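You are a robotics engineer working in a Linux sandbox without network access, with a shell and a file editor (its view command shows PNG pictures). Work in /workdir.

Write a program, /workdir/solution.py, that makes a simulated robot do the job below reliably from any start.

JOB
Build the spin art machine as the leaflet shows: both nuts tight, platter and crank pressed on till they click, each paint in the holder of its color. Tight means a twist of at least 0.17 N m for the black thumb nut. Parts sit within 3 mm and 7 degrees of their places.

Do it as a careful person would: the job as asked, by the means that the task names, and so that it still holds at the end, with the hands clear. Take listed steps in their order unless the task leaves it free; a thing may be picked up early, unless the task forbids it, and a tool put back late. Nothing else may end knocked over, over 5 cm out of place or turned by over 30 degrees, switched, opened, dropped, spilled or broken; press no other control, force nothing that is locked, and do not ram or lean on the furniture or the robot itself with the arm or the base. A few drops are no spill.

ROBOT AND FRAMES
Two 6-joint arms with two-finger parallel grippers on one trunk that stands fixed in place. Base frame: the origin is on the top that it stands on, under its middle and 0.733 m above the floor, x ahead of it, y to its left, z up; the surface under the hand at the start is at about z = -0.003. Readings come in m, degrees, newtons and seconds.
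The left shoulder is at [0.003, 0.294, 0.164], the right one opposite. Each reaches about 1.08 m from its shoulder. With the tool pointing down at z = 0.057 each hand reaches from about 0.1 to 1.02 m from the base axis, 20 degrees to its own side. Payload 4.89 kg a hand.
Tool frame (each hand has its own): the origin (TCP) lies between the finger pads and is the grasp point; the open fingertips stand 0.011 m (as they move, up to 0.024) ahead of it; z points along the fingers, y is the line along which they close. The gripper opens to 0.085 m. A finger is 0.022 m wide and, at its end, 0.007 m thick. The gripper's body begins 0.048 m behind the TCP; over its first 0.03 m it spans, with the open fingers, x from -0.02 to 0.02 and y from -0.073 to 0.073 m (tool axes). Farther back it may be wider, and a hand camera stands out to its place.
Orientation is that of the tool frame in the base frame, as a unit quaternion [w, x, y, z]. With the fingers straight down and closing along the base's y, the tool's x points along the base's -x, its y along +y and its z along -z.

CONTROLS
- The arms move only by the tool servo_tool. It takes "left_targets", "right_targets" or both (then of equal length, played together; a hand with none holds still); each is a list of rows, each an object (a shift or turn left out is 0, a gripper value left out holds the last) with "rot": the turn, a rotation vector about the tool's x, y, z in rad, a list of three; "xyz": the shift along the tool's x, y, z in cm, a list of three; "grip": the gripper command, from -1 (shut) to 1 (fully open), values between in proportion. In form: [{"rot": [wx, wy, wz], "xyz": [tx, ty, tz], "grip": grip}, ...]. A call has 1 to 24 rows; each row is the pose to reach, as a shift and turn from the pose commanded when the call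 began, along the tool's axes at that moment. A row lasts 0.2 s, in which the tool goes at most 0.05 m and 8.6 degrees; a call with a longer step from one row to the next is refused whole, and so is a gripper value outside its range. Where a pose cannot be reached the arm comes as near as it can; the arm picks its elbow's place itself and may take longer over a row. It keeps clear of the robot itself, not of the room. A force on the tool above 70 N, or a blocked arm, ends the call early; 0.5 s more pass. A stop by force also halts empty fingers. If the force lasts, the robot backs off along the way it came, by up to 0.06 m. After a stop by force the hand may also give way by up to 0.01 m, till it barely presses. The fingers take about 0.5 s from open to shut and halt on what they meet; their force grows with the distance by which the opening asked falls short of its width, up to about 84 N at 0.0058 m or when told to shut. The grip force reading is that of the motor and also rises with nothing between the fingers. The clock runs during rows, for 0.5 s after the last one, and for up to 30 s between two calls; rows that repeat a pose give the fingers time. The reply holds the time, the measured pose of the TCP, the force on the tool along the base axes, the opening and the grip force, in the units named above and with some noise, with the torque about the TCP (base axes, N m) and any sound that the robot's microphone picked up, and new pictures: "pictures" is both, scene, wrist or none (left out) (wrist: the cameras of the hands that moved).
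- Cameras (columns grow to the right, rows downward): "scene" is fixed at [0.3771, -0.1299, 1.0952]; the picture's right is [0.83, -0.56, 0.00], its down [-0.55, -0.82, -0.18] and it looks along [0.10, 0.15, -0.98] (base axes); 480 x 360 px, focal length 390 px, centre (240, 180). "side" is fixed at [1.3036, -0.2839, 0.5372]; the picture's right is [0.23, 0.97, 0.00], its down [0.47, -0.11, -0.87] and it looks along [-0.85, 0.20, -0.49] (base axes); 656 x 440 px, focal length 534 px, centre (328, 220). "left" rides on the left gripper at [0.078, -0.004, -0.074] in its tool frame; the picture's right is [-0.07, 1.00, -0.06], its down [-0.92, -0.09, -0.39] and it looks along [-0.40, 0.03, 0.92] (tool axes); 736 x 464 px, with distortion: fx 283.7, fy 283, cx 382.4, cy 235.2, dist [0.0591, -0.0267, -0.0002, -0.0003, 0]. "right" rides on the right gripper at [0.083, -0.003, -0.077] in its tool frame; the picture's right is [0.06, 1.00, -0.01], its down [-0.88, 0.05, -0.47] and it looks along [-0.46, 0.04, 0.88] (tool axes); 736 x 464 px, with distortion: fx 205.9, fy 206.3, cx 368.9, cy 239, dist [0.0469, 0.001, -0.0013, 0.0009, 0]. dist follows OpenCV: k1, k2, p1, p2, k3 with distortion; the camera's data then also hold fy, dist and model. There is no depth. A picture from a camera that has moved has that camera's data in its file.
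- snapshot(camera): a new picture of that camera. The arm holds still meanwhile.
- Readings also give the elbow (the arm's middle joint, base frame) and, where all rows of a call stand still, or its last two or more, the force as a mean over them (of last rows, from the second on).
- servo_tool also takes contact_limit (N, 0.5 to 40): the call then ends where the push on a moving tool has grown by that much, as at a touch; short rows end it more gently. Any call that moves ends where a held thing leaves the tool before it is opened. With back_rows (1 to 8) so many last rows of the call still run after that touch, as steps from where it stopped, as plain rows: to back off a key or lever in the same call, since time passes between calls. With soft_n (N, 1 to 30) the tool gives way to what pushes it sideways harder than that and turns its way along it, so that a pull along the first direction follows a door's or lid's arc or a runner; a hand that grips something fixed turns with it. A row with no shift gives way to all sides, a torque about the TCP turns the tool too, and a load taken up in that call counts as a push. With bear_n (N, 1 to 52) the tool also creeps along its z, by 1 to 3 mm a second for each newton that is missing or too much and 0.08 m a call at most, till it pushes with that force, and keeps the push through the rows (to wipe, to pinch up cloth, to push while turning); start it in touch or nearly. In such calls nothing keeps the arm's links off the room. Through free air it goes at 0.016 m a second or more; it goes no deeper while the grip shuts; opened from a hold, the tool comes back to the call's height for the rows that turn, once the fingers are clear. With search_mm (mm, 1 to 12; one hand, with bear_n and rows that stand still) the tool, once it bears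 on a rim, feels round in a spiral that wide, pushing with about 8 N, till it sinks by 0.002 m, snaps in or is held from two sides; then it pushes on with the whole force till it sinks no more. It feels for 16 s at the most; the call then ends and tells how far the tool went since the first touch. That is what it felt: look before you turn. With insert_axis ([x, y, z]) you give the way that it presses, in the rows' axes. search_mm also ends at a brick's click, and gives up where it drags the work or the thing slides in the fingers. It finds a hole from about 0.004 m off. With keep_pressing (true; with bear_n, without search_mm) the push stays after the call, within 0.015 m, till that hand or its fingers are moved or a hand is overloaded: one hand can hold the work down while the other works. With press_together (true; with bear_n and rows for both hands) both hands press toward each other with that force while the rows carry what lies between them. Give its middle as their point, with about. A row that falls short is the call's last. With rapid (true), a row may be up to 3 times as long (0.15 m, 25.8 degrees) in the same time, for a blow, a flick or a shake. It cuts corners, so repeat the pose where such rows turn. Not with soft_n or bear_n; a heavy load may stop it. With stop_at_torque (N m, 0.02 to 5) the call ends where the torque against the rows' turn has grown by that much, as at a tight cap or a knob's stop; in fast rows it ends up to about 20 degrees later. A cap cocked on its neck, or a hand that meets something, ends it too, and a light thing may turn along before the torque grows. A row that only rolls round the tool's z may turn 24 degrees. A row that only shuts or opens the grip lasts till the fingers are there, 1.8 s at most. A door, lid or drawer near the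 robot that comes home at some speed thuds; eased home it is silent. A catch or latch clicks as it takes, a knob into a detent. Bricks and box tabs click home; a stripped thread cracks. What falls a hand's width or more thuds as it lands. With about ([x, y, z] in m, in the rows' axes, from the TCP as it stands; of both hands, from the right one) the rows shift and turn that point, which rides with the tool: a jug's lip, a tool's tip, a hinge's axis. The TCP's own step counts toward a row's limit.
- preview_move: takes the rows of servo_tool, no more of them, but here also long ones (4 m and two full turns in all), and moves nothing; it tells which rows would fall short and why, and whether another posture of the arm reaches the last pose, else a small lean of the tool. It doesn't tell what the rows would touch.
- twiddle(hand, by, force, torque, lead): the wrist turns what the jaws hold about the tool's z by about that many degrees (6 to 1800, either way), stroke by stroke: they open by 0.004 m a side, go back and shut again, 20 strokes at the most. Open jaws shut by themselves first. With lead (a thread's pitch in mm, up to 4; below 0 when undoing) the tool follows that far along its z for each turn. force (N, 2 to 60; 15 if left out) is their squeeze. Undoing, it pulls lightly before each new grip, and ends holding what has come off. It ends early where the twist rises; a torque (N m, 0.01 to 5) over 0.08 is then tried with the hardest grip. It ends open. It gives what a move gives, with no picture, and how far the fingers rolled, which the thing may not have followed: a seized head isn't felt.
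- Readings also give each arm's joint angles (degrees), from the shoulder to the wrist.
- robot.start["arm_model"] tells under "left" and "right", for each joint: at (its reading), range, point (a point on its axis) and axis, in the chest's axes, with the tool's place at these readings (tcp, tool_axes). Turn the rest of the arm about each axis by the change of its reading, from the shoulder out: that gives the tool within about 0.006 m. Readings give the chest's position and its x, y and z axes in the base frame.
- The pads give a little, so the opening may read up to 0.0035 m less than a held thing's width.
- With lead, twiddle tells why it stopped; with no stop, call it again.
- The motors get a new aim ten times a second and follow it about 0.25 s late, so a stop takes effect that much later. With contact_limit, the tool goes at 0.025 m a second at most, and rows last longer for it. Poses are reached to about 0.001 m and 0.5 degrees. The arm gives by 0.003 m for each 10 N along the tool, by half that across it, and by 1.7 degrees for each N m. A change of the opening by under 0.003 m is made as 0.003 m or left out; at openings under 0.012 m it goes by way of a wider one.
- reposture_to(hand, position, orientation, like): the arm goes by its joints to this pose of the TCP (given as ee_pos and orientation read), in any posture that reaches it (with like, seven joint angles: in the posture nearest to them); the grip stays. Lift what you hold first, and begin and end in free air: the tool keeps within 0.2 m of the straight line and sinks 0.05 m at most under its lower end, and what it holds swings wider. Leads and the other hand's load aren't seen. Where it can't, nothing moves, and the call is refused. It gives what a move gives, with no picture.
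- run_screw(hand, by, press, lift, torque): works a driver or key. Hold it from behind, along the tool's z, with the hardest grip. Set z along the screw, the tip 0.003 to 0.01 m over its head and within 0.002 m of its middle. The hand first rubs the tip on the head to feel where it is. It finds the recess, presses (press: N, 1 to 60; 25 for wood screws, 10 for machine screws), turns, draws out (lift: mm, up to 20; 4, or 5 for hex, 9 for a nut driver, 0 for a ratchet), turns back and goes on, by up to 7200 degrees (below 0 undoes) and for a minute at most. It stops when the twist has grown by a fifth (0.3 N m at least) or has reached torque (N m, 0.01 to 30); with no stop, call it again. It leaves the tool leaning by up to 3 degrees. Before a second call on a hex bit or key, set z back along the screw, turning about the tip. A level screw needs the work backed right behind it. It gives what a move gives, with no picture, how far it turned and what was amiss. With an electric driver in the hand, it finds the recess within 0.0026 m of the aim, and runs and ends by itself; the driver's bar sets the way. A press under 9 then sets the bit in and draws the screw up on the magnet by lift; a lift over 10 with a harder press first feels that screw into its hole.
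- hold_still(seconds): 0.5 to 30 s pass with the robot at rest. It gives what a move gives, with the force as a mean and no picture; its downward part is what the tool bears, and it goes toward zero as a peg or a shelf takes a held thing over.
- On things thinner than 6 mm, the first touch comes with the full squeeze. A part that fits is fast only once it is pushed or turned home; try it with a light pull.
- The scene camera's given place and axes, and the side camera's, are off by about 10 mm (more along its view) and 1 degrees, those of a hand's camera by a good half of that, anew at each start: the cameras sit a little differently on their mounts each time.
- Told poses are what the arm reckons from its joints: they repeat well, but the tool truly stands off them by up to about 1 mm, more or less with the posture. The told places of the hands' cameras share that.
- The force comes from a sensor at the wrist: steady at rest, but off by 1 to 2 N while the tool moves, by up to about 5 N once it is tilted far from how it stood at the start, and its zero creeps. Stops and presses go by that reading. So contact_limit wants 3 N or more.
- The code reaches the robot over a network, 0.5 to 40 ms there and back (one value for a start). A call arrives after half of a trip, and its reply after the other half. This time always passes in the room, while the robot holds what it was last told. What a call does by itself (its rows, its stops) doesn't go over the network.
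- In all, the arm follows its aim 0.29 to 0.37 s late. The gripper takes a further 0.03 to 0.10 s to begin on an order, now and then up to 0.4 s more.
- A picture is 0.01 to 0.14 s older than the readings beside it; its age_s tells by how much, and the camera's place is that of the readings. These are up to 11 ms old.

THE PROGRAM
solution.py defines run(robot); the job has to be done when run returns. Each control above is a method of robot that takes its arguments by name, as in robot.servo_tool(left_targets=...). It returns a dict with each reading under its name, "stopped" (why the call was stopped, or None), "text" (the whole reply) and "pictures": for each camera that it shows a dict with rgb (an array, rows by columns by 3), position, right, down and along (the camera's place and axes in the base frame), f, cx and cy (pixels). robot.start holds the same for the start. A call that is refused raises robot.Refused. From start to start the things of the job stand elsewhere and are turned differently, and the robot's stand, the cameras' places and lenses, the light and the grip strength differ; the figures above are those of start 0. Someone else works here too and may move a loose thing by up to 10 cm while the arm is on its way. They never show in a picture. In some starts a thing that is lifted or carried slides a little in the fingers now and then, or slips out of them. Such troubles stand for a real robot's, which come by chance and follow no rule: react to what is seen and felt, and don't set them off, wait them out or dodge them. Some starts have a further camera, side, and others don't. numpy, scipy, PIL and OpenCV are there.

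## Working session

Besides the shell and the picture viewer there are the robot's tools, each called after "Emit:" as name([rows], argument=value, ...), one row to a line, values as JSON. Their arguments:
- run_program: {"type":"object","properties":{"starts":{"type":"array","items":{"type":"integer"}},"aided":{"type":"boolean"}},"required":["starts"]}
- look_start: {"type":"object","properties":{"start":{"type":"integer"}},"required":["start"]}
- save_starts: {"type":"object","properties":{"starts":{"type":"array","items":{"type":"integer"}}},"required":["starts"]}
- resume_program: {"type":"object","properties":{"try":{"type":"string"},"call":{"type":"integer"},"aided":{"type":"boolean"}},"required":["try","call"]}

Start 0 reads:
time_s: 0.0
left_ee_pos: [0.466, 0.0883, 0.3575]
left_orientation: [0.0, 0.0, 1.0, 0.0]
left_wrist_force: [0.0, 0.0, 0.0]
left_moment: [0.0, 0.0, 0.0]
left_finger_gap: 0.0852
left_gripper_force: 0.1
left_joint angles: [24.4, 2.0, 0.0, 86.4, 88.5, 90.0, 24.4]
left_elbow: [0.0711, 0.4068, 0.589]
right_ee_pos: [0.4241, -0.3679, 0.3275]
right_orientation: [0.001, 0.001, 1.0, 0.0]
right_wrist_force: [0.0, 0.0, 0.0]
right_moment: [0.0, 0.0, 0.0]
right_finger_gap: 0.0852
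right_gripper_force: 0.1
right_joint angles: [-13.2, -20.6, 0.0, 109.5, 89.0, 90.0, -13.1]
right_elbow: [-0.0839, -0.3791, 0.5619]
chest position: [-0.0001, -0.0001, 0.1639]
chest axes: [[1.0, 0.0, 0.0], [0.0, 1.0, 0.0], [0.0, 0.0, 1.0]]
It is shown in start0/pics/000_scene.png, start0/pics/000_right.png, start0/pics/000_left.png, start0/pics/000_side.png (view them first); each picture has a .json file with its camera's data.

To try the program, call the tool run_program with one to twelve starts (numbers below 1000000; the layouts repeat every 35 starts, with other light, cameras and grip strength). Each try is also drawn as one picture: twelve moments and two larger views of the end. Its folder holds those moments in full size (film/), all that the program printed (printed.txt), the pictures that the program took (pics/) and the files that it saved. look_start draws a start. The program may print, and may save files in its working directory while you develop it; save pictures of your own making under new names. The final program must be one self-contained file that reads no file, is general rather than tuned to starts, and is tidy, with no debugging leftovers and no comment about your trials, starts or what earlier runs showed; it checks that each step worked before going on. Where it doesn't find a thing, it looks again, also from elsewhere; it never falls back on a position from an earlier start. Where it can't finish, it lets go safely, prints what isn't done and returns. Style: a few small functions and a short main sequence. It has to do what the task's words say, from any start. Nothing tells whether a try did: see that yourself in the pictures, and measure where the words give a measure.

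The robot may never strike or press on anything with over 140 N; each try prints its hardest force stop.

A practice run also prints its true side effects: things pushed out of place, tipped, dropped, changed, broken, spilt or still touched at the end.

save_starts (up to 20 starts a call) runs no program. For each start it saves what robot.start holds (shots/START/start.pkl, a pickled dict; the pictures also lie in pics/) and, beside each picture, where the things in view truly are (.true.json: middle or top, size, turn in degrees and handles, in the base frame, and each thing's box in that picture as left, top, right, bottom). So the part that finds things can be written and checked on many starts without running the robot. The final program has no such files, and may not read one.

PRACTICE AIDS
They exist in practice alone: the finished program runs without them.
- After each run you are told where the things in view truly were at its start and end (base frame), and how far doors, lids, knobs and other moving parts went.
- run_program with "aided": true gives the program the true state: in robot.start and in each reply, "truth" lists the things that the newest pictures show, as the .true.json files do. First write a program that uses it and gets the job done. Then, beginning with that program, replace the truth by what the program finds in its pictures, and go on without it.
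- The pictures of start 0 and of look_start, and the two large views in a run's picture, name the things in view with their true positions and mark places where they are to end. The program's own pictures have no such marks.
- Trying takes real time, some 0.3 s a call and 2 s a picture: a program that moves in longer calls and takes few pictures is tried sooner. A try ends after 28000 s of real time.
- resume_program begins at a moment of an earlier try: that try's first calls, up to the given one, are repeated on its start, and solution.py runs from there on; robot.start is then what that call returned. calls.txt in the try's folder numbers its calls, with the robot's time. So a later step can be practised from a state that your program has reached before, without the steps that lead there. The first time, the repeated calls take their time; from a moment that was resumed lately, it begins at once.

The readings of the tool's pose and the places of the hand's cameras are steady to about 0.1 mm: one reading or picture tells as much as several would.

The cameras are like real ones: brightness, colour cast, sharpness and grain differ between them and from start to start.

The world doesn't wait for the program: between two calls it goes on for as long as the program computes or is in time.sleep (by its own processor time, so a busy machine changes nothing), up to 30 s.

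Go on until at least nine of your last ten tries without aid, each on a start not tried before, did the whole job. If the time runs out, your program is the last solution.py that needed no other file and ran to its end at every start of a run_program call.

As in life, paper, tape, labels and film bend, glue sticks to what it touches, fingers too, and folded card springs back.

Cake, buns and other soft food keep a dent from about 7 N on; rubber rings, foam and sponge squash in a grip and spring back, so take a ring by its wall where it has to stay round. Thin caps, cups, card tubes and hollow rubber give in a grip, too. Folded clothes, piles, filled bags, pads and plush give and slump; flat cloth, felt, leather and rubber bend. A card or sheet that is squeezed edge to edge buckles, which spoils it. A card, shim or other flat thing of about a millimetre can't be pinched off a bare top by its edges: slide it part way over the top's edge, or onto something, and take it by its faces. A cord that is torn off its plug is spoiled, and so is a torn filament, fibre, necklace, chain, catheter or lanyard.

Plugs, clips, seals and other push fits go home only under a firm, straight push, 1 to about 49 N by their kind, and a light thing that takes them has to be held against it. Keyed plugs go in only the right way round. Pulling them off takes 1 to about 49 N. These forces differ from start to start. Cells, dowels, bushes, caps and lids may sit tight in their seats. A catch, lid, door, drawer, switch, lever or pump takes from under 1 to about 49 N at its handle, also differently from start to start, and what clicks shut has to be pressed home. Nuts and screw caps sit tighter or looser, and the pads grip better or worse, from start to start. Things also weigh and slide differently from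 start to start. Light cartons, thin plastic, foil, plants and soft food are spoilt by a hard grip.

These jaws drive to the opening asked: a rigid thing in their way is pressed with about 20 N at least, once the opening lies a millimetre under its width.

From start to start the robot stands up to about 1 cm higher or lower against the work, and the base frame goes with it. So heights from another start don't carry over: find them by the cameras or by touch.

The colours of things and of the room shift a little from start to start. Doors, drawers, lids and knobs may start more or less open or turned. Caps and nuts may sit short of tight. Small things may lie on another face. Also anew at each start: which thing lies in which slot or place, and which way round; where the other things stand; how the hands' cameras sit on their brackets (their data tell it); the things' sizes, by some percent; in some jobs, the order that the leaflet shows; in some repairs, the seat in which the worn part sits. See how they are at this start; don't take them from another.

```bash
cd /workdir && ls -laR . | head -50 && cat start0/pics/*.json && nproc && free -g && python3 -c "import cv2, scipy, numpy; print(cv2.__version__, scipy.__version__, numpy.__version__)"; pip list 2>/dev/null
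```

```text
.:
total 16
drwxr-xr-x  4 agent agent 4096 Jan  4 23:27 .
drwxr-xr-x 22 root  root  4096 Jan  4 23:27 ..
drwxr-xr-x  2 agent agent 4096 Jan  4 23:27 pics
drwxr-xr-x  3 agent agent 4096 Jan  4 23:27 start0

./pics:
total 8
drwxr-xr-x 2 agent agent 4096 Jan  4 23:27 .
drwxr-xr-x 4 agent agent 4096 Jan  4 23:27 ..

./start0:
total 12
drwxr-xr-x 3 agent agent 4096 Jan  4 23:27 .
drwxr-xr-x 4 agent agent 4096 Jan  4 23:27 ..
drwxr-xr-x 2 agent agent 4096 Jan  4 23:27 pics

./start0/pics:
total 1728
drwxr-xr-x 2 agent agent   4096 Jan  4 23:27 .
drwxr-xr-x 3 agent agent   4096 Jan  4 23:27 ..
-rw-r--r-- 1 agent agent    276 Jan  1  1970 000_left.json
-rw-r--r-- 1 agent agent 428993 Jan  1  1970 000_left.png
-rw-r--r-- 1 agent agent    272 Jan  1  1970 000_right.json
-rw-r--r-- 1 agent agent 545042 Jan  1  1970 000_right.png
-rw-r--r-- 1 agent agent    198 Jan  1  1970 000_scene.json
-rw-r--r-- 1 agent agent 275787 Jan  1  1970 000_scene.png
-rw-r--r-- 1 agent agent    197 Jan  1  1970 000_side.json
-rw-r--r-- 1 agent agent 487303 Jan  1  1970 000_side.png
{"position": [0.3892, 0.0845, 0.4309], "right": [0.072, 0.9953, 0.0649], "down": [0.9149, -0.0918, 0.393], "along": [0.3971, 0.0311, -0.9173], "f": 283.7, "cx": 382.4, "cy": 235.2, "fy": 283.0, "dist": [0.0591, -0.0267, -0.0002, -0.0003, 0], "model": "radial", "age_s": 0.044}{"position": [0.3423, -0.3693, 0.4037], "right": [-0.06, 0.9982, 0.0086], "down": [0.8824, 0.049, 0.468], "along": [0.4667, 0.0356, -0.8837], "f": 205.9, "cx": 368.9, "cy": 239.0, "fy": 206.3, "dist": [0.0469, 0.001, -0.0013, 0.0009, 0], "model": "radial", "age_s": 0.042}{"position": [0.3771, -0.1299, 1.0952], "right": [0.8289, -0.5593, 0.0], "down": [-0.5504, -0.8157, -0.1784], "along": [0.0998, 0.1478, -0.984], "f": 390.0, "cx": 240.0, "cy":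 180.0, "age_s": 0.073}{"position": [1.3036, -0.2839, 0.5372], "right": [0.2295, 0.9733, 0.0], "down": [0.4729, -0.1115, -0.874], "along": [-0.8507, 0.2006, -0.4859], "f": 533.6, "cx": 328.0, "cy": 220.0, "age_s": 0.089}2
               total        used        free      shared  buff/cache   available
Mem:               3           0           3           0           0           3
Swap:              0           0           0
4.12.0 1.16.1 2.3.5
```

View /workdir/start0/pics/000_scene.png

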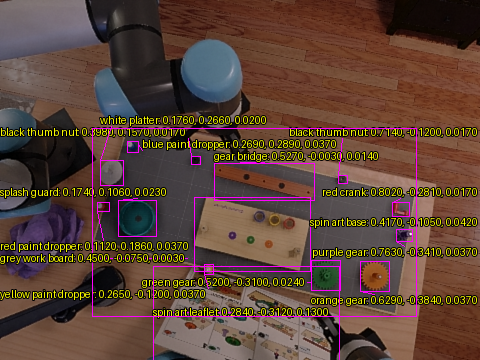

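View /workdir/start0/pics/000_right.png

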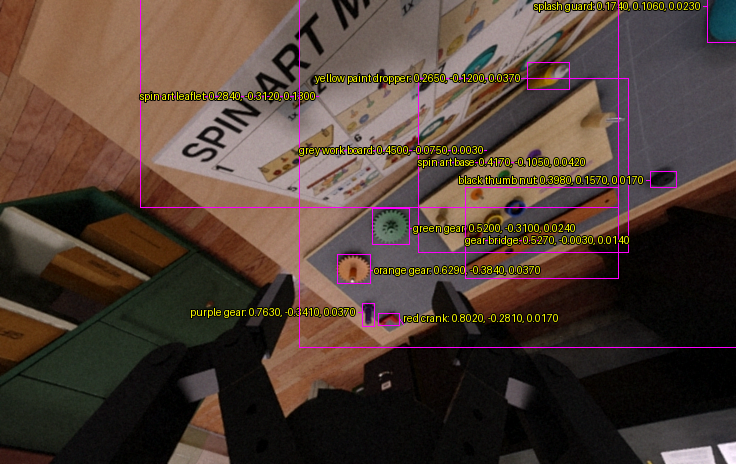

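View /workdir/start0/pics/000_left.png

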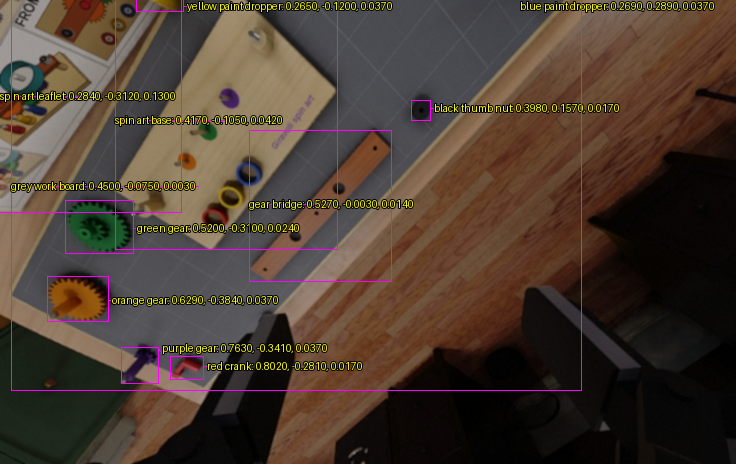

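View /workdir/start0/pics/000_side.png

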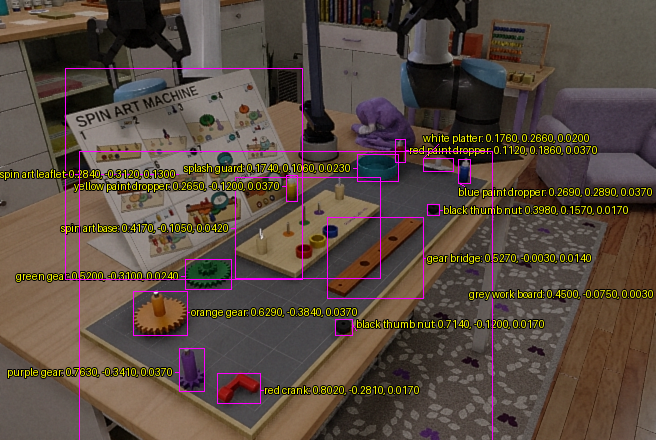

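Emit:
save_starts(starts=[0,1,2,3,4,5,6,7,8,9,10,11,12,13,14,15,16,17,18,19])

```text
shots/0: start.pkl, pics/000_scene.true.json, pics/000_right.true.json, pics/000_left.true.json, pics/000_side.true.json
shots/1: start.pkl, pics/000_scene.true.json, pics/000_right.true.json, pics/000_left.true.json, pics/000_side.true.json
shots/2: start.pkl, pics/000_scene.true.json, pics/000_right.true.json, pics/000_left.true.json, pics/000_side.true.json
shots/3: start.pkl, pics/000_scene.true.json, pics/000_right.true.json, pics/000_left.true.json, pics/000_side.true.json
shots/4: start.pkl, pics/000_scene.true.json, pics/000_right.true.json, pics/000_left.true.json, pics/000_side.true.json
shots/5: start.pkl, pics/000_scene.true.json, pics/000_right.true.json, pics/000_left.true.json, pics/000_side.true.json
shots/6: start.pkl, pics/000_scene.true.json, pics/000_right.true.json, pics/000_left.true.json, pics/000_side.true.json
shots/7: start.pkl, pics/000_scene.true.json, pics/000_right.true.json, pics/000_left.true.json, pics/000_side.true.json
shots/8: start.pkl, pics/000_scene.true.json, pics/000_right.true.json, pics/000_left.true.json, pics/000_side.true.json
shots/9: start.pkl, pics/000_scene.true.json, pics/000_right.true.json, pics/000_left.true.json, pics/000_side.true.json
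shots/10: start.pkl, pics/000_scene.true.json, pics/000_right.true.json, pics/000_left.true.json, pics/000_side.true.json
shots/11: start.pkl, pics/000_scene.true.json, pics/000_right.true.json, pics/000_left.true.json, pics/000_side.true.json
shots/12: start.pkl, pics/000_scene.true.json, pics/000_right.true.json, pics/000_left.true.json, pics/000_side.true.json
shots/13: start.pkl, pics/000_scene.true.json, pics/000_right.true.json, pics/000_left.true.json, pics/000_side.true.json
shots/14: start.pkl, pics/000_scene.true.json, pics/000_right.true.json, pics/000_left.true.json, pics/000_side.true.json
shots/15: start.pkl, pics/000_scene.true.json, pics/000_right.true.json, pics/000_left.true.json, pics/000_side.true.json
shots/16: start.pkl, pics/000_scene.true.json, pics/000_right.true.json, pics/000_left.true.json, pics/000_side.true.json
shots/17: start.pkl, pics/000_scene.true.json, pics/000_right.true.json, pics/000_left.true.json, pics/000_side.true.json
shots/18: start.pkl, pics/000_scene.true.json, pics/000_right.true.json, pics/000_left.true.json, pics/000_side.true.json
shots/19: start.pkl, pics/000_scene.true.json, pics/000_right.true.json, pics/000_left.true.json, pics/000_side.true.json
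```

Emit:
save_starts(starts=[20,21,22,23,24,25,26,27,28,29,30,31,32,33,34])

```text
shots/20: start.pkl, pics/000_scene.true.json, pics/000_right.true.json, pics/000_left.true.json, pics/000_side.true.json
shots/21: start.pkl, pics/000_scene.true.json, pics/000_right.true.json, pics/000_left.true.json, pics/000_side.true.json
shots/22: start.pkl, pics/000_scene.true.json, pics/000_right.true.json, pics/000_left.true.json, pics/000_side.true.json
shots/23: start.pkl, pics/000_scene.true.json, pics/000_right.true.json, pics/000_left.true.json, pics/000_side.true.json
shots/24: start.pkl, pics/000_scene.true.json, pics/000_right.true.json, pics/000_left.true.json, pics/000_side.true.json
shots/25: start.pkl, pics/000_scene.true.json, pics/000_right.true.json, pics/000_left.true.json, pics/000_side.true.json
shots/26: start.pkl, pics/000_scene.true.json, pics/000_right.true.json, pics/000_left.true.json, pics/000_side.true.json
shots/27: start.pkl, pics/000_scene.true.json, pics/000_right.true.json, pics/000_left.true.json, pics/000_side.true.json
shots/28: start.pkl, pics/000_scene.true.json, pics/000_right.true.json, pics/000_left.true.json, pics/000_side.true.json
shots/29: start.pkl, pics/000_scene.true.json, pics/000_right.true.json, pics/000_left.true.json, pics/000_side.true.json
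shots/30: start.pkl, pics/000_scene.true.json, pics/000_right.true.json, pics/000_left.true.json, pics/000_side.true.json
shots/31: start.pkl, pics/000_scene.true.json, pics/000_right.true.json, pics/000_left.true.json, pics/000_side.true.json
shots/32: start.pkl, pics/000_scene.true.json, pics/000_right.true.json, pics/000_left.true.json, pics/000_side.true.json
shots/33: start.pkl, pics/000_scene.true.json, pics/000_right.true.json, pics/000_left.true.json, pics/000_side.true.json
shots/34: start.pkl, pics/000_scene.true.json, pics/000_right.true.json, pics/000_left.true.json, pics/000_side.true.json
```

```bash
cd /workdir && ls shots/0 shots/0/pics && cat shots/0/pics/000_scene.true.json && python3 -c "
import pickle
s=pickle.load(open('shots/0/start.pkl','rb'))
for k,v in s.items():
    if k=='pictures':
        for c,p in v.items(): print(c,{a:(b.shape if a=='rgb' else b) for a,b in p.items()})
    else: print(k,repr(v))
"
```

```text
shots/0:
pics
start.pkl

shots/0/pics:
000_left.json
000_left.png
000_left.true.json
000_right.json
000_right.png
000_right.true.json
000_scene.json
000_scene.png
000_scene.true.json
000_side.json
000_side.png
000_side.true.json
{"time_s": 0.0, "things": [{"name": "spin art base", "centre": [0.417, -0.105, 0.042], "size": [0.297, 0.139, 0.065], "yaw": 133.0, "tilt": 0, "foot_top_z": [0.009, 0.074], "box": [194, 197, 310, 271]}, {"name": "purple gear", "centre": [0.763, -0.341, 0.037], "size": [0.032, 0.033, 0.056], "yaw": -92.0, "tilt": 0, "foot_top_z": [0.009, 0.066], "box": [396, 229, 412, 241]}, {"name": "green gear", "centre": [0.52, -0.31, 0.024], "size": [0.078, 0.078, 0.029], "yaw": -52.0, "tilt": 0, "foot_top_z": [0.009, 0.038], "box": [311, 260, 340, 290]}, {"name": "orange gear", "centre": [0.629, -0.384, 0.037], "size": [0.078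, 0.078, 0.056], "yaw": -52.0, "tilt": 0, "foot_top_z": [0.009, 0.066], "box": [360, 261, 389, 291]}, {"name": "gear bridge", "centre": [0.527, -0.003, 0.014], "size": [0.286, 0.036, 0.009], "yaw": 132.0, "tilt": 0, "foot_top_z": [0.009, 0.019], "box": [214, 163, 314, 200]}, {"name": "splash guard", "centre": [0.174, 0.106, 0.023], "size": [0.098, 0.098, 0.028], "yaw": 100.0, "tilt": 0, "foot_top_z": [0.009, 0.037], "box": [118, 200, 156, 236]}, {"name": "red paint dropper", "centre": [0.112, 0.186, 0.037], "size": [0.023, 0.023, 0.056], "yaw": -142.0, "tilt": 0, "foot_top_z": [0.009, 0.066], "box": [97, 202, 109, 211]}, {"name": "yellow paint dropper", "centre": [0.265, -0.12, 0.037], "size": [0.023, 0.023, 0.056], "yaw": 41.0, "tilt": 0, "foot_top_z": [0.009, 0.066], "box": [204, 264, 213, 274]}, {"name": "blue paint dropper", "centre": [0.269, 0.289, 0.037], "size": [0.023, 0.023, 0.056], "yaw": 160.0, "tilt": 0, "foot_top_z": [0.009, 0.066], "box": [127, 141, 138, 152]}, {"name": "black thumb nut", "centre": [0.714, -0.12, 0.017], "size": [0.024, 0.023, 0.015], "yaw": 7.0, "tilt": 0, "foot_top_z": [0.009, 0.024], "box": [338, 175, 347, 183]}, {"name": "black thumb nut", "centre": [0.398, 0.157, 0.017], "size": [0.024, 0.023, 0.015], "yaw": 133.0, "tilt": 0, "foot_top_z": [0.009, 0.024], "box": [191, 156, 200, 164]}, {"name": "white platter", "centre": [0.176, 0.266, 0.02], "size": [0.073, 0.073, 0.024], "yaw": 119.0, "tilt": 18, "foot_top_z": [-0.005, 0.045], "box": [100, 160, 123, 185]}, {"name": "red crank", "centre": [0.802, -0.281, 0.017], "size": [0.047, 0.017, 0.032], "yaw": 133.0, "tilt": 90, "foot_top_z": [0.008, 0.026], "box": [392, 202, 409, 216]}, {"name": "spin art leaflet", "centre": [0.284, -0.312, 0.13], "size": [0.42, 0.193, 0.265], "yaw": 128.0, "tilt":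 0, "foot_top_z": [-0.003, 0.262], "box": [153, 266, 339, 360]}, {"name": "grey work board", "centre": [0.45, -0.075, 0.003], "size": [0.86, 0.34, 0.012], "yaw": 133.0, "tilt": 0, "foot_top_z": [-0.003, 0.009], "box": [92, 128, 416, 316]}]}stopped None
text 'time_s: 0.0\nleft_ee_pos: [0.466, 0.0883, 0.3575]\nleft_orientation: [0.0, 0.0, 1.0, 0.0]\nleft_wrist_force: [0.0, 0.0, 0.0]\nleft_moment: [0.0, 0.0, 0.0]\nleft_finger_gap: 0.0852\nleft_gripper_force: 0.1\nleft_joint angles: [24.4, 2.0, 0.0, 86.4, 88.5, 90.0, 24.4]\nleft_elbow: [0.0711, 0.4068, 0.589]\nright_ee_pos: [0.4241, -0.3679, 0.3275]\nright_orientation: [0.001, 0.001, 1.0, 0.0]\nright_wrist_force: [0.0, 0.0, 0.0]\nright_moment: [0.0, 0.0, 0.0]\nright_finger_gap: 0.0852\nright_gripper_force: 0.1\nright_joint angles: [-13.2, -20.6, 0.0, 109.5, 89.0, 90.0, -13.1]\nright_elbow: [-0.0839, -0.3791, 0.5619]\nchest position: [-0.0001, -0.0001, 0.1639]\nchest axes: [[1.0, 0.0, 0.0], [0.0, 1.0, 0.0], [0.0, 0.0, 1.0]]'
time_s 0.0
left_ee_pos [0.466, 0.0883, 0.3575]
left_orientation [0.0, 0.0, 1.0, 0.0]
left_wrist_force [0.0, 0.0, 0.0]
left_moment [0.0, 0.0, 0.0]
left_finger_gap 0.0852
left_gripper_force 0.1
left_joint angles [24.4, 2.0, 0.0, 86.4, 88.5, 90.0, 24.4]
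left_elbow [0.0711, 0.4068, 0.589]
right_ee_pos [0.4241, -0.3679, 0.3275]
right_orientation [0.001, 0.001, 1.0, 0.0]
right_wrist_force [0.0, 0.0, 0.0]
right_moment [0.0, 0.0, 0.0]
right_finger_gap 0.0852
right_gripper_force 0.1
right_joint angles [-13.2, -20.6, 0.0, 109.5, 89.0, 90.0, -13.1]
right_elbow [-0.0839, -0.3791, 0.5619]
chest position [-0.0001, -0.0001, 0.1639]
chest axes [[1.0, 0.0, 0.0], [0.0, 1.0, 0.0], [0.0, 0.0, 1.0]]
scene {'position': array([ 0.3771, -0.1299,  1.0952]), 'right': array([ 0.8289, -0.5593,  0.    ]), 'down': array([-0.5504, -0.8157, -0.1784]), 'along': array([ 0.0998,  0.1478, -0.984 ]), 'f': 390.0, 'cx': 240.0, 'cy': 180.0, 'age_s': 0.073, 'rgb': (360, 480, 3)}
right {'position': array([ 0.3423, -0.3693,  0.4037]), 'right': array([-0.06  ,  0.9982,  0.0086]), 'down': array([0.8824, 0.049 , 0.468 ]), 'along': array([ 0.4667,  0.0356, -0.8837]), 'f': 205.9, 'cx': 368.9, 'cy': 239.0, 'fy': 206.3, 'dist': array([ 0.0469,  0.001 , -0.0013,  0.0009,  0.    ]), 'model': 'radial', 'age_s': 0.042, 'rgb': (464, 736, 3)}
left {'position': array([0.3892, 0.0845, 0.4309]), 'right': array([0.072 , 0.9953, 0.0649]), 'down': array([ 0.9149, -0.0918,  0.393 ]), 'along': array([ 0.3971,  0.0311, -0.9173]), 'f': 283.7, 'cx': 382.4, 'cy': 235.2, 'fy': 283.0, 'dist': array([ 0.0591, -0.0267, -0.0002, -0.0003,  0.    ]), 'model': 'radial', 'age_s': 0.044, 'rgb': (464, 736, 3)}
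side {'position': array([ 1.3036, -0.2839,  0.5372]), 'right': array([0.2295, 0.9733, 0.    ]), 'down': array([ 0.4729, -0.1115, -0.874 ]), 'along': array([-0.8507,  0.2006, -0.4859]), 'f': 533.6, 'cx': 328.0, 'cy': 220.0, 'age_s': 0.089, 'rgb': (440, 656, 3)}
arm_model {'left': {'at': [24.44, 2.02, 0.0, 86.42, 88.45, 90.03, 24.41], 'range': [[-170.0, 170.0], [-95.0, 112.0], [0.0, 0.0], [2.0, 164.0], [-66.0, 273.0], [-170.0, 170.0], [-175.0, 175.0]], 'point': [[0.06, 0.42, 0.0], [0.0029, 0.2944, 0.0], [0.0029, 0.2944, 0.0], [0.0708, 0.4074, 0.4248], [0.4275, 0.2453, 0.4354], [0.375, 0.1297, 0.4354], [0.466, 0.0883, 0.3354]], 'axis': [[0.0, 0.0, -1.0], [0.4137, 0.9104, 0.0], [0.0, 0.0, 0.0], [0.4137, 0.9104, 0.0], [-0.4137, -0.9104, 0.0], [0.9104, -0.4137, 0.0001], [-0.0004, -0.0005, 1.0]], 'slides': [False, False, False, False, False, False, False], 'tcp': [0.4661, 0.0884, 0.1934], 'tool_axes': [[-1.0, 0.0006, -0.0004], [0.0006, 1.0, 0.0005], [0.0004, 0.0005, -1.0]]}, 'right': {'at': [-13.2, -20.62, 0.0, 109.53, 88.99, 90.01, -13.14], 'range': [[-170.0, 170.0], [-95.0, 112.0], [0.0, 0.0], [2.0, 164.0], [-66.0, 273.0], [-170.0, 170.0], [-175.0, 175.0]], 'point': [[0.06, -0.42, 0.0], [0.0915, -0.2856, 0.0], [0.0915, -0.2856, 0.0], [-0.0841, -0.379, 0.3978], [0.2975, -0.4685, 0.4052], [0.3265, -0.3449, 0.4052], [0.424, -0.3678, 0.3054]], 'axis': [[0.0, 0.0, 1.0], [0.2284, 0.9736, 0.0], [0.0, 0.0, 0.0], [0.2284, 0.9736, 0.0], [-0.2284, -0.9736, 0.0], [-0.9736, 0.2284, -0.0014], [0.0013, -0.0004, -1.0]], 'slides': [False, False, False, False, False, False, False], 'tcp': [0.4241, -0.3678, 0.1633], 'tool_axes': [[-1.0, 0.001, -0.0013], [0.001, 1.0, -0.0004], [0.0013, -0.0004, -1.0]]}}
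```

```bash
cd /workdir && mkdir -p dev && cat > dev/tr.py <<'EOF'
import json,glob,pickle,numpy as np
def truth(s):
    out={}
    for f in sorted(glob.glob(f'/workdir/shots/{s}/pics/*.true.json')):
        for t in json.load(open(f))['things']:
            out[(t['name'],tuple(t['centre']))]=t
    return list(out.values())
def start(s): return pickle.load(open(f'/workdir/shots/{s}/start.pkl','rb'))
EOF
cd dev && python3 -c "
from tr import *
for s in range(35):
    st=start(s);T=truth(s)
    b=[t for t in T if t['name']=='grey work board'][0]
    l=[t for t in T if 'leaflet' in t['name']][0]
    ba=[t for t in T if 'base' in t['name']][0]
    print(s,len(T),'board',b['centre'],b['yaw'],b['size'],'leaf',l['centre'],l['yaw'],'base',ba['centre'],ba['yaw'],ba['size'])
for s in range(35):
    st=start(s)
    print(s,st['left_ee_pos'],st['right_ee_pos'],{c:(p['rgb'].shape[:2],p['f']) for c,p in st['pictures'].items()},st['pictures']['scene']['position'])
"
python3 -c "
from PIL import Image
for k,r in enumerate([range(0,12),range(12,24),range(24,35)]):
    M=Image.new('RGB',(480*4,360*3))
    for i,s in enumerate(r):
        M.paste(Image.open(f'/workdir/shots/{s}/pics/000_scene.png'),(480*(i%4),360*(i//4)))
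    M.save(f'/workdir/dev/m{k}.png')
"
```

```text
0 15 board [0.45, -0.075, 0.003] 133.0 [0.86, 0.34, 0.012] leaf [0.284, -0.312, 0.13] 128.0 base [0.417, -0.105, 0.042] 133.0 [0.297, 0.139, 0.065]
1 15 board [0.558, -0.05, -0.002] 89.0 [0.86, 0.34, 0.012] leaf [0.206, -0.103, 0.125] 78.0 base [0.513, -0.049, 0.036] 89.0 [0.293, 0.137, 0.064]
2 15 board [0.579, -0.069, -0.003] 86.0 [0.86, 0.34, 0.012] leaf [0.247, 0.04, 0.123] 82.0 base [0.534, -0.066, 0.036] 86.0 [0.308, 0.144, 0.067]
3 15 board [0.566, -0.056, -0.003] 91.0 [0.86, 0.34, 0.012] leaf [0.268, -0.093, 0.124] 88.0 base [0.521, -0.057, 0.036] 91.0 [0.307, 0.144, 0.067]
4 15 board [0.554, 0.008, 0.004] 97.0 [0.86, 0.34, 0.012] leaf [0.234, -0.107, 0.131] 92.0 base [0.509, 0.003, 0.043] 97.0 [0.305, 0.143, 0.067]
5 15 board [0.459, -0.031, 0.0] 141.0 [0.86, 0.34, 0.012] leaf [0.223, -0.263, 0.127] 137.0 base [0.43, -0.066, 0.038] 141.0 [0.293, 0.137, 0.064]
6 15 board [0.538, 0.007, 0.003] 90.0 [0.86, 0.34, 0.012] leaf [0.226, -0.005, 0.129] 91.0 base [0.493, 0.007, 0.041] 90.0 [0.293, 0.137, 0.064]
7 15 board [0.593, 0.012, 0.004] 94.0 [0.86, 0.34, 0.012] leaf [0.274, 0.068, 0.131] 91.0 base [0.549, 0.009, 0.044] 94.0 [0.305, 0.143, 0.067]
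8 15 board [0.574, 0.023, 0.006] 96.0 [0.86, 0.34, 0.012] leaf [0.249, 0.026, 0.132] 98.0 base [0.53, 0.019, 0.045] 96.0 [0.303, 0.142, 0.066]
9 15 board [0.562, 0.01, 0.004] 89.0 [0.86, 0.34, 0.012] leaf [0.219, 0.064, 0.13] 102.0 base [0.517, 0.011, 0.043] 89.0 [0.305, 0.143, 0.067]
10 15 board [0.547, -0.008, -0.003] 88.0 [0.86, 0.34, 0.012] leaf [0.233, -0.015, 0.123] 81.0 base [0.502, -0.007, 0.037] 88.0 [0.309, 0.145, 0.068]
11 15 board [0.574, -0.012, 0.003] 85.0 [0.86, 0.34, 0.012] leaf [0.225, -0.067, 0.13] 76.0 base [0.529, -0.008, 0.044] 85.0 [0.315, 0.148, 0.069]
12 15 board [0.573, 0.035, -0.004] 93.0 [0.86, 0.34, 0.012] leaf [0.226, 0.016, 0.123] 85.0 base [0.528, 0.032, 0.036] 93.0 [0.311, 0.145, 0.068]
13 15 board [0.551, -0.055, -0.001] 91.0 [0.86, 0.34, 0.012] leaf [0.208, 0.005, 0.126] 87.0 base [0.506, -0.056, 0.039] 91.0 [0.313, 0.147, 0.068]
14 15 board [0.536, -0.012, -0.003] 96.0 [0.86, 0.34, 0.012] leaf [0.185, -0.035, 0.124] 98.0 base [0.491, -0.016, 0.035] 96.0 [0.295, 0.138, 0.064]Traceback (most recent call last):
  File "<string>", line 6, in <module>
    l=[t for t in T if 'leaflet' in t['name']][0]
      ~~~~~~~~~~~~~~~~~~~~~~~~~~~~~~~~~~~~~~~~^^^
IndexError: list index out of range
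```

View /workdir/dev/m0.png

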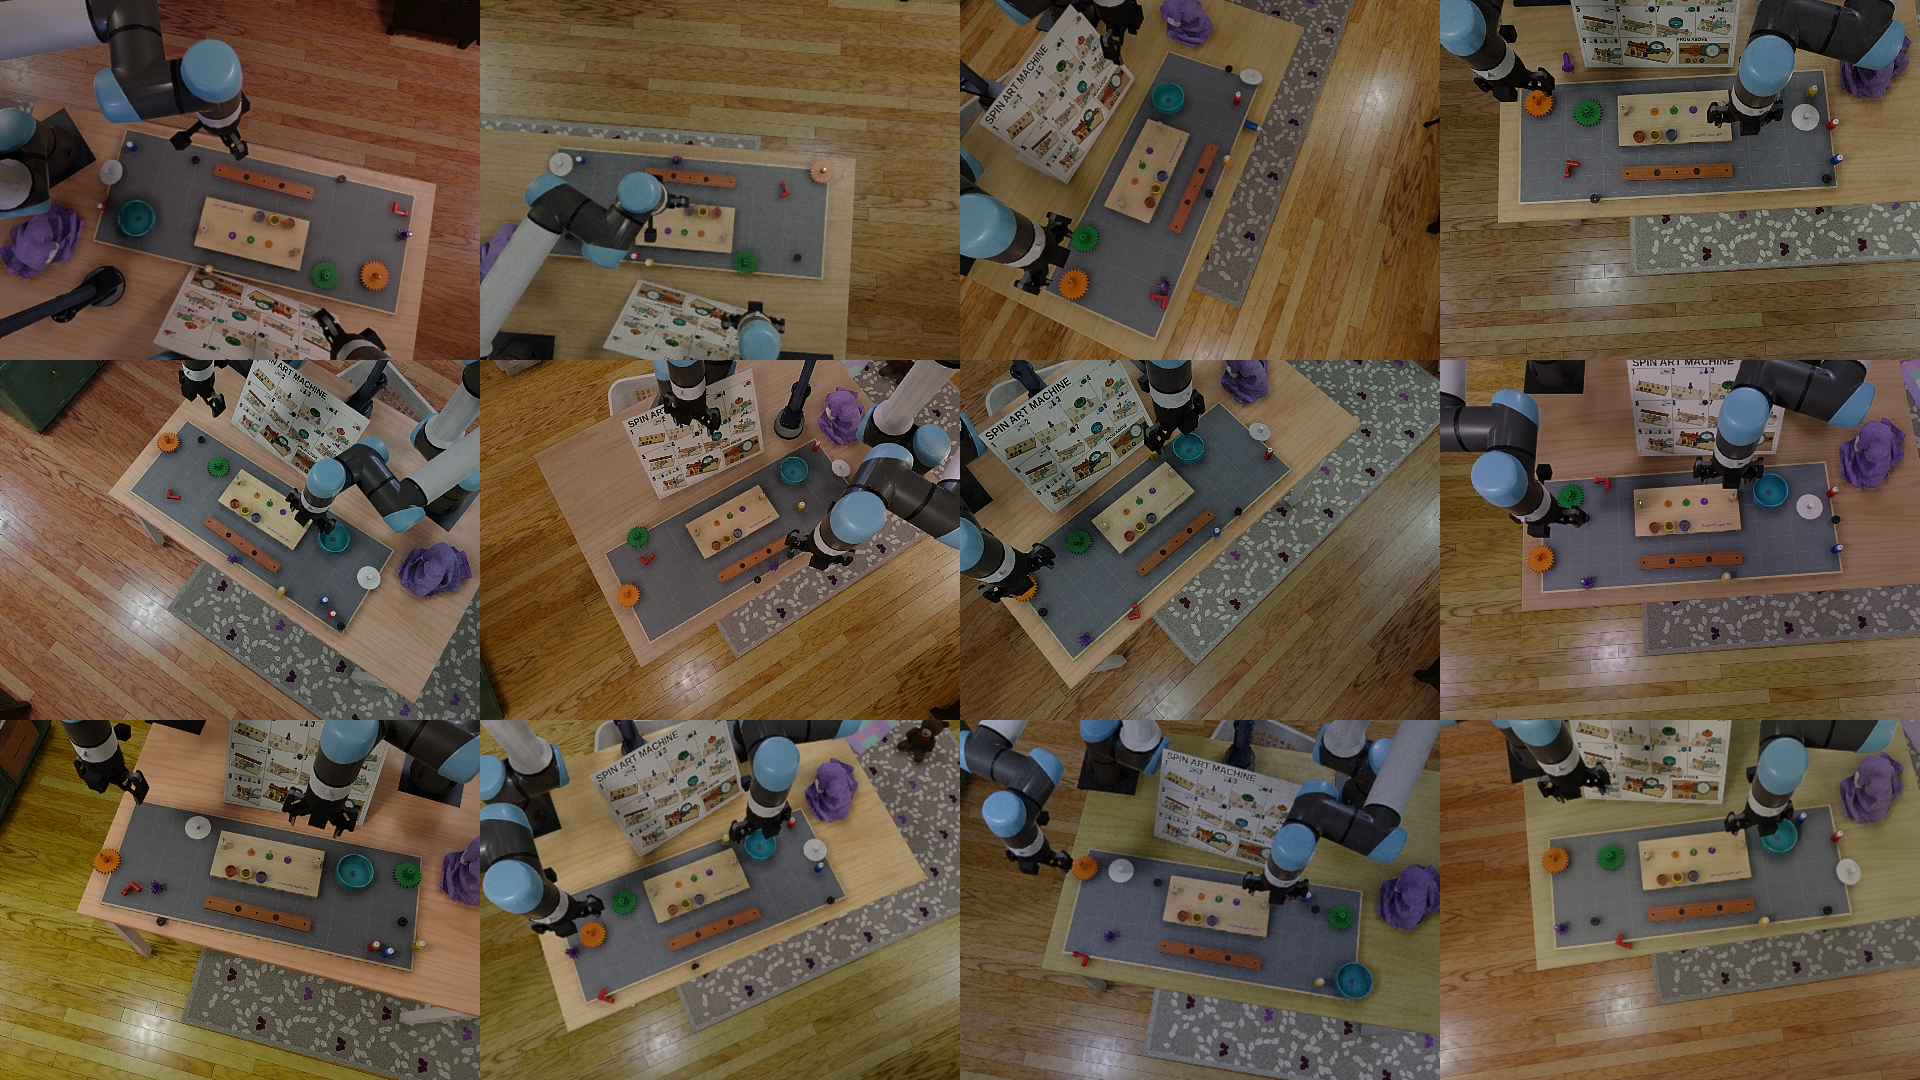

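```bash
cd /workdir/dev && python3 -c "
from tr import *
for s in range(15,35):
    st=start(s);T=truth(s)
    b=[t for t in T if t['name']=='grey work board'][0]
    l=([t for t in T if 'leaflet' in t['name']]+[{'centre':None,'yaw':None}])[0]
    ba=[t for t in T if 'base' in t['name']][0]
    print(s,len(T),'board',b['centre'],b['yaw'],'leaf',l['centre'],l['yaw'],'base',ba['centre'],ba['yaw'],ba['size'])
for s in range(35):
    st=start(s)
    print(s,st['left_ee_pos'],st['right_ee_pos'],[(c[:2],p['rgb'].shape[1],p['rgb'].shape[0],round(p['f'])) for c,p in st['pictures'].items()])
"
```

```text
15 14 board [0.527, -0.009, 0.005] 92.0 leaf None None base [0.482, -0.011, 0.044] 92.0 [0.298, 0.139, 0.065]
16 15 board [0.52, -0.031, 0.001] 89.0 leaf [0.226, -0.006, 0.127] 87.0 base [0.475, -0.031, 0.039] 89.0 [0.295, 0.138, 0.065]
17 15 board [0.587, 0.038, 0.003] 95.0 leaf [0.248, 0.051, 0.13] 86.0 base [0.542, 0.034, 0.043] 95.0 [0.308, 0.144, 0.067]
18 15 board [0.562, -0.077, 0.002] 91.0 leaf [0.219, -0.121, 0.129] 86.0 base [0.517, -0.078, 0.041] 91.0 [0.301, 0.141, 0.066]
19 15 board [0.444, -0.09, -0.001] 137.0 leaf [0.183, -0.245, 0.126] 130.0 base [0.413, -0.123, 0.037] 137.0 [0.295, 0.138, 0.064]
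20 15 board [0.551, -0.064, -0.004] 93.0 leaf [0.216, -0.137, 0.123] 88.0 base [0.458, -0.065, 0.035] 91.0 [0.299, 0.14, 0.065]
21 15 board [0.531, -0.034, -0.002] 83.0 leaf [0.238, 0.029, 0.125] 80.0 base [0.487, -0.028, 0.037] 83.0 [0.301, 0.141, 0.066]
22 15 board [0.524, 0.036, 0.001] 92.0 leaf [0.202, 0.048, 0.128] 85.0 base [0.479, 0.034, 0.042] 92.0 [0.314, 0.147, 0.069]
23 15 board [0.543, 0.027, -0.004] 92.0 leaf [0.193, -0.018, 0.123] 97.0 base [0.446, 0.026, 0.035] -89.0 [0.303, 0.142, 0.066]
24 15 board [0.56, -0.051, -0.003] 83.0 leaf [0.221, 0.01, 0.124] 67.0 base [0.516, -0.045, 0.037] 83.0 [0.311, 0.146, 0.068]
25 15 board [0.592, 0.073, 0.005] 95.0 leaf [0.255, 0.144, 0.131] 87.0 base [0.547, 0.069, 0.045] 95.0 [0.312, 0.146, 0.068]
26 15 board [0.54, -0.011, 0.006] 85.0 leaf [0.19, -0.071, 0.132] 86.0 base [0.495, -0.007, 0.044] 85.0 [0.298, 0.139, 0.065]
27 15 board [0.585, -0.063, 0.0] 90.0 leaf [0.249, -0.149, 0.126] 83.0 base [0.54, -0.063, 0.039] 90.0 [0.31, 0.145, 0.068]
28 15 board [0.57, -0.05, 0.005] 85.0 leaf [0.262, 0.03, 0.131] 87.0 base [0.525, -0.046, 0.043] 85.0 [0.299, 0.14, 0.065]
29 15 board [0.561, -0.004, 0.001] 86.0 leaf [0.222, 0.026, 0.128] 84.0 base [0.516, -0.001, 0.041] 86.0 [0.308, 0.144, 0.067]
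30 15 board [0.496, -0.076, 0.003] 136.0 leaf [0.275, -0.326, 0.13] 133.0 base [0.465, -0.108, 0.042] 136.0 [0.297, 0.139, 0.065]
31 15 board [0.555, 0.039, 0.002] 94.0 leaf [0.231, -0.058, 0.128] 101.0 base [0.51, 0.036, 0.04] 94.0 [0.292, 0.137, 0.064]
32 15 board [0.478, 0.006, -0.001] 92.0 leaf [0.174, -0.015, 0.126] 92.0 base [0.433, 0.004, 0.038] 92.0 [0.301, 0.141, 0.066]
33 15 board [0.562, -0.042, 0.0] 85.0 leaf [0.239, 0.057, 0.126] 77.0 base [0.517, -0.038, 0.039] 85.0 [0.305, 0.143, 0.067]
34 15 board [0.536, -0.008, -0.001] 89.0 leaf [0.191, -0.055, 0.125] 96.0 base [0.491, -0.008, 0.037] 89.0 [0.294, 0.138, 0.064]
0 [0.466, 0.0883, 0.3575] [0.4241, -0.3679, 0.3275] [('sc', 480, 360, 390), ('ri', 736, 464, 206), ('le', 736, 464, 284), ('si', 656, 440, 534)]
1 [0.5612, -0.0113, 0.3332] [0.2971, -0.2504, 0.3182] [('sc', 480, 360, 494), ('ri', 736, 464, 262), ('le', 736, 464, 231), ('si', 656, 440, 531)]
2 [0.4652, 0.0933, 0.3506] [0.5099, -0.398, 0.318] [('sc', 480, 360, 370), ('ri', 736, 464, 218), ('le', 736, 464, 243), ('si', 656, 440, 604)]
3 [0.6123, 0.087, 0.2613] [0.5293, -0.3713, 0.256] [('sc', 480, 360, 415), ('ri', 736, 464, 293), ('le', 736, 464, 266), ('si', 656, 440, 604)]
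4 [0.5392, 0.1539, 0.2836] [0.4955, -0.2636, 0.358] [('sc', 480, 360, 440), ('ri', 736, 464, 238), ('le', 736, 464, 247), ('si', 656, 440, 603)]
5 [0.5362, 0.166, 0.3131] [0.3149, -0.2293, 0.3156] [('sc', 480, 360, 332), ('ri', 736, 464, 275), ('le', 736, 464, 254), ('si', 656, 440, 540)]
6 [0.5492, 0.1133, 0.3512] [0.5651, -0.3182, 0.2765] [('sc', 480, 360, 373), ('ri', 736, 464, 253), ('le', 736, 464, 235), ('si', 656, 440, 604)]
7 [0.553, 0.096, 0.283] [0.6531, -0.2814, 0.2715] [('sc', 480, 360, 388), ('ri', 736, 464, 239), ('le', 736, 464, 294), ('si', 656, 440, 553)]
8 [0.5504, 0.1051, 0.323] [0.6029, -0.3173, 0.3114] [('sc', 480, 360, 410), ('ri', 736, 464, 245), ('le', 736, 464, 258), ('si', 656, 440, 545)]
9 [0.5319, 0.1785, 0.2852] [0.5647, -0.2933, 0.2703] [('sc', 480, 360, 354), ('ri', 736, 464, 261), ('le', 736, 464, 229), ('si', 656, 440, 545)]
10 [0.5493, 0.1165, 0.3232] [0.5519, -0.431, 0.311] [('sc', 480, 360, 494), ('ri', 736, 464, 228), ('le', 736, 464, 219), ('si', 656, 440, 604)]
11 [0.546, 0.1271, 0.253] [0.4061, -0.2463, 0.3024] [('sc', 480, 360, 383), ('ri', 736, 464, 256), ('le', 736, 464, 203), ('si', 656, 440, 528)]
12 [0.5526, 0.0974, 0.2972] [0.6355, -0.4265, 0.3418] [('sc', 480, 360, 391), ('ri', 736, 464, 251), ('le', 736, 464, 230), ('si', 656, 440, 532)]
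13 [0.5587, 0.0544, 0.2985] [0.5708, -0.5071, 0.3428] [('sc', 480, 360, 461), ('ri', 736, 464, 333), ('le', 736, 464, 266), ('si', 656, 440, 534)]
14 [0.4662, 0.0903, 0.3467] [0.5827, -0.3483, 0.3011] [('sc', 480, 360, 460), ('ri', 736, 464, 231), ('le', 736, 464, 254), ('si', 656, 440, 559)]
15 [0.5458, 0.1296, 0.3287] [0.4988, -0.2559, 0.2922] [('sc', 480, 360, 355), ('ri', 736, 464, 238), ('le', 736, 464, 251), ('si', 656, 440, 562)]
16 [0.5477, 0.1221, 0.3478] [0.5661, -0.4813, 0.323] [('sc', 480, 360, 411), ('ri', 736, 464, 262), ('le', 736, 464, 240), ('si', 656, 440, 589)]
17 [0.5362, 0.1656, 0.3467] [0.5074, -0.2392, 0.3334] [('sc', 480, 360, 334), ('ri', 736, 464, 257), ('le', 736, 464, 276), ('si', 656, 440, 541)]
18 [0.553, 0.0961, 0.2742] [0.3402, -0.3306, 0.3538] [('sc', 480, 360, 374), ('ri', 736, 464, 240), ('le', 736, 464, 275), ('si', 656, 440, 560)]
19 [0.5576, 0.0637, 0.3513] [0.3691, -0.2983, 0.3203] [('sc', 480, 360, 333), ('ri', 736, 464, 220), ('le', 736, 464, 267), ('si', 656, 440, 604)]
20 [0.5584, 0.0561, 0.286] [0.3684, -0.2994, 0.2679] [('sc', 480, 360, 314), ('ri', 736, 464, 270), ('le', 736, 464, 227), ('si', 656, 440, 503)]
21 [0.6394, 0.1885, 0.2511] [0.5028, -0.2483, 0.304] [('sc', 480, 360, 494), ('ri', 736, 464, 234), ('le', 736, 464, 283), ('si', 656, 440, 604)]
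22 [0.515, 0.2224, 0.3239] [0.5813, -0.2803, 0.2505] [('sc', 480, 360, 400), ('ri', 736, 464, 299), ('le', 736, 464, 272), ('si', 656, 440, 604)]
23 [0.5469, 0.1268, 0.3512] [0.5026, -0.2489, 0.28] [('sc', 480, 360, 412), ('ri', 736, 464, 207), ('le', 736, 464, 255), ('si', 656, 440, 508)]
24 [0.5488, 0.1174, 0.2617] [0.4639, -0.4001, 0.3193] [('sc', 480, 360, 352), ('ri', 736, 464, 283), ('le', 736, 464, 241), ('si', 656, 440, 587)]
25 [0.4642, 0.0988, 0.3549] [0.5627, -0.3232, 0.3418] [('sc', 480, 360, 382), ('ri', 736, 464, 248), ('le', 736, 464, 241), ('si', 656, 440, 564)]
26 [0.6101, 0.1748, 0.274] [0.3772, -0.2881, 0.27] [('sc', 480, 360, 370), ('ri', 736, 464, 254), ('le', 736, 464, 253), ('si', 656, 440, 604)]
27 [0.5594, 0.0456, 0.3231] [0.5886, -0.4331, 0.2665] [('sc', 480, 360, 375), ('ri', 736, 464, 245), ('le', 736, 464, 233), ('si', 656, 440, 604)]
28 [0.465, 0.0927, 0.357] [0.5286, -0.3947, 0.358] [('sc', 480, 360, 405), ('ri', 736, 464, 271), ('le', 736, 464, 304), ('si', 656, 440, 600)]
29 [0.5345, 0.1698, 0.3474] [0.4816, -0.2877, 0.3493] [('sc', 480, 360, 356), ('ri', 736, 464, 235), ('le', 736, 464, 260), ('si', 656, 440, 566)]
30 [0.5464, 0.1275, 0.3391] [0.296, -0.2508, 0.2696] [('sc', 480, 360, 494), ('ri', 736, 464, 258), ('le', 736, 464, 279), ('si', 656, 440, 586)]
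31 [0.5435, 0.1407, 0.3418] [0.5726, -0.3974, 0.334] [('sc', 480, 360, 402), ('ri', 736, 464, 244), ('le', 736, 464, 234), ('si', 656, 440, 589)]
32 [0.5523, 0.1016, 0.2929] [0.4721, -0.3032, 0.2475] [('sc', 480, 360, 374), ('ri', 736, 464, 290), ('le', 736, 464, 288), ('si', 656, 440, 604)]
33 [0.4745, 0.0165, 0.2976] [0.6534, -0.282, 0.2719] [('sc', 480, 360, 400), ('ri', 736, 464, 259), ('le', 736, 464, 236), ('si', 656, 440, 559)]
34 [0.5563, 0.071, 0.3402] [0.4545, -0.3301, 0.2591] [('sc', 480, 360, 494), ('ri', 736, 464, 286), ('le', 736, 464, 283), ('si', 656, 440, 604)]
```

```bash
cd /workdir/dev && python3 -c "
from tr import *
for s in range(35):
    T=truth(s)
    b=[t for t in T if t['name']=='grey work board'][0]
    a=np.radians(b['yaw']);R=np.array([[np.cos(a),np.sin(a)],[-np.sin(a),np.cos(a)]])
    top=b['foot_top_z'][1]
    o=[]
    for t in T:
        if any(k in t['name'] for k in('board','leaflet')): continue
        p=R@(np.array(t['centre'][:2])-b['centre'][:2])
        if t['tilt']>0 or abs(t['foot_top_z'][0]-top)>0.002:
            o.append('%s t%d (%.3f %.3f z%.3f)'%(t['name'].replace(' paint dropper','D').replace('black thumb ','').replace('white ','').replace('red crank','crank'),t['tilt'],p[0],p[1],t['centre'][2]-top))
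    print(s,'; '.join(o))
"
```

```text
0 platter t18 (0.436 -0.032 z0.011); crank t90 (-0.391 -0.117 z0.008)
1 crank t90 (-0.286 -0.089 z0.008)
2 blueD t90 (0.259 -0.203 z-0.001); platter t18 (0.435 -0.135 z0.011); crank t90 (-0.338 -0.136 z0.008)
3 purple gear t101 (-0.296 0.232 z0.000); crank t90 (-0.281 -0.084 z0.008)
4 crank t90 (-0.290 -0.089 z0.008)
5 platter t16 (0.442 0.022 z0.009); crank t90 (-0.308 0.080 z0.008)
6 platter t13 (0.451 -0.002 z0.007); crank t90 (-0.223 -0.176 z0.002)
7 crank t90 (-0.247 0.140 z0.009)
8 orange gear t4 (-0.447 -0.045 z0.017); nut t0 (-0.249 -0.182 z-0.005); crank t90 (-0.350 -0.117 z0.008)
9 nut t90 (-0.096 -0.188 z-0.001); crank t92 (-0.362 -0.171 z0.002)
10 crank t119 (-0.371 -0.183 z0.003)
11 platter t14 (0.446 -0.042 z0.010); crank t90 (-0.224 -0.169 z0.003)
12 redD t0 (0.192 -0.183 z0.018); yellowD t0 (0.442 0.016 z0.018); nut t90 (0.111 -0.197 z0.000); crank t90 (-0.399 -0.107 z0.009)
13 yellowD t90 (0.141 0.210 z0.000); nut t0 (0.345 -0.181 z-0.004); crank t90 (-0.415 -0.083 z0.008)
14 crank t90 (-0.364 -0.111 z0.008)
15 crank t90 (-0.281 -0.139 z0.008)
16 nut t0 (0.309 -0.181 z-0.005); crank t90 (-0.360 -0.087 z0.007)
17 orange gear t4 (-0.444 -0.016 z0.018); crank t90 (-0.329 -0.173 z0.008)
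18 crank t90 (-0.303 -0.127 z0.008)
19 nut t90 (0.206 -0.187 z0.000); crank t90 (-0.427 -0.001 z0.006)
20 yellowD t90 (0.483 0.038 z0.000); crank t90 (-0.332 -0.122 z0.008)
21 blueD t90 (0.133 -0.224 z0.000); crank t0 (-0.086 -0.184 z0.005)
22 crank t90 (-0.249 0.115 z0.009)
23 orange gear t4 (-0.447 0.028 z0.018); nut t0 (0.457 0.025 z-0.004); crank t90 (-0.164 -0.172 z0.008)
24 platter t12 (0.451 -0.026 z0.009); crank t90 (-0.163 -0.173 z0.003)
25 crank t90 (-0.419 -0.044 z0.008)
26 platter t17 (0.439 -0.041 z0.010); crank t90 (-0.368 -0.156 z0.007)
27 crank t90 (-0.421 -0.021 z0.008)
28 blueD t90 (0.177 -0.214 z-0.001); crank t90 (-0.293 -0.183 z0.002)
29 crank t90 (-0.361 -0.150 z0.009)
30 nut t90 (0.454 -0.093 z0.000); crank t90 (-0.425 -0.055 z0.006)
31 nut t46 (0.202 0.180 z-0.002); crank t90 (-0.268 -0.131 z0.008)
32 orange gear t5 (-0.444 0.016 z0.017); redD t90 (0.462 0.020 z0.000); yellowD t0 (0.442 -0.037 z0.017); nut t90 (0.083 -0.184 z0.000); crank t90 (-0.291 -0.136 z0.008)
33 orange gear t4 (-0.447 0.015 z0.017); yellowD t0 (0.451 -0.047 z0.017); nut t90 (-0.358 -0.194 z-0.001); crank t90 (-0.360 -0.094 z0.008)
34 orange gear t5 (-0.449 0.027 z0.016); nut t31 (0.369 -0.181 z-0.003); platter t11 (0.456 -0.038 z0.007); crank t90 (-0.256 0.132 z0.007)
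```

Emit:
look_start(start=4)

```text
time_s: 0.0
left_ee_pos: [0.5392, 0.1539, 0.2836]
left_orientation: [-0.001, -0.001, 1.0, 0.001]
left_wrist_force: [0.0, 0.0, 0.0]
left_moment: [0.0, 0.0, 0.0]
left_finger_gap: 0.0853
left_gripper_force: 0.0
left_joint angles: [14.9, 6.0, 0.0, 92.9, 98.8, 90.1, 15.0]
left_elbow: [0.1011, 0.402, 0.5869]
right_ee_pos: [0.4955, -0.2636, 0.358]
right_orientation: [0.0, 0.0, 1.0, 0.0]
right_wrist_force: [0.0, 0.0, 0.0]
right_moment: [0.0, 0.0, 0.0]
right_finger_gap: 0.0853
right_gripper_force: 0.0
right_joint angles: [2.9, -6.6, 0.0, 94.6, 88.0, 90.0, 3.0]
right_elbow: [0.011, -0.4159, 0.5861]
chest position: [-0.0001, 0.0001, 0.164]
chest axes: [[1.0, 0.0, 0.0], [0.0, 1.0, 0.0], [0.0, 0.0, 1.0]]
pictures: runs/003_start4/pics/000_scene.png, runs/003_start4/pics/000_right.png, runs/003_start4/pics/000_left.png, runs/003_start4/pics/000_side.png
```

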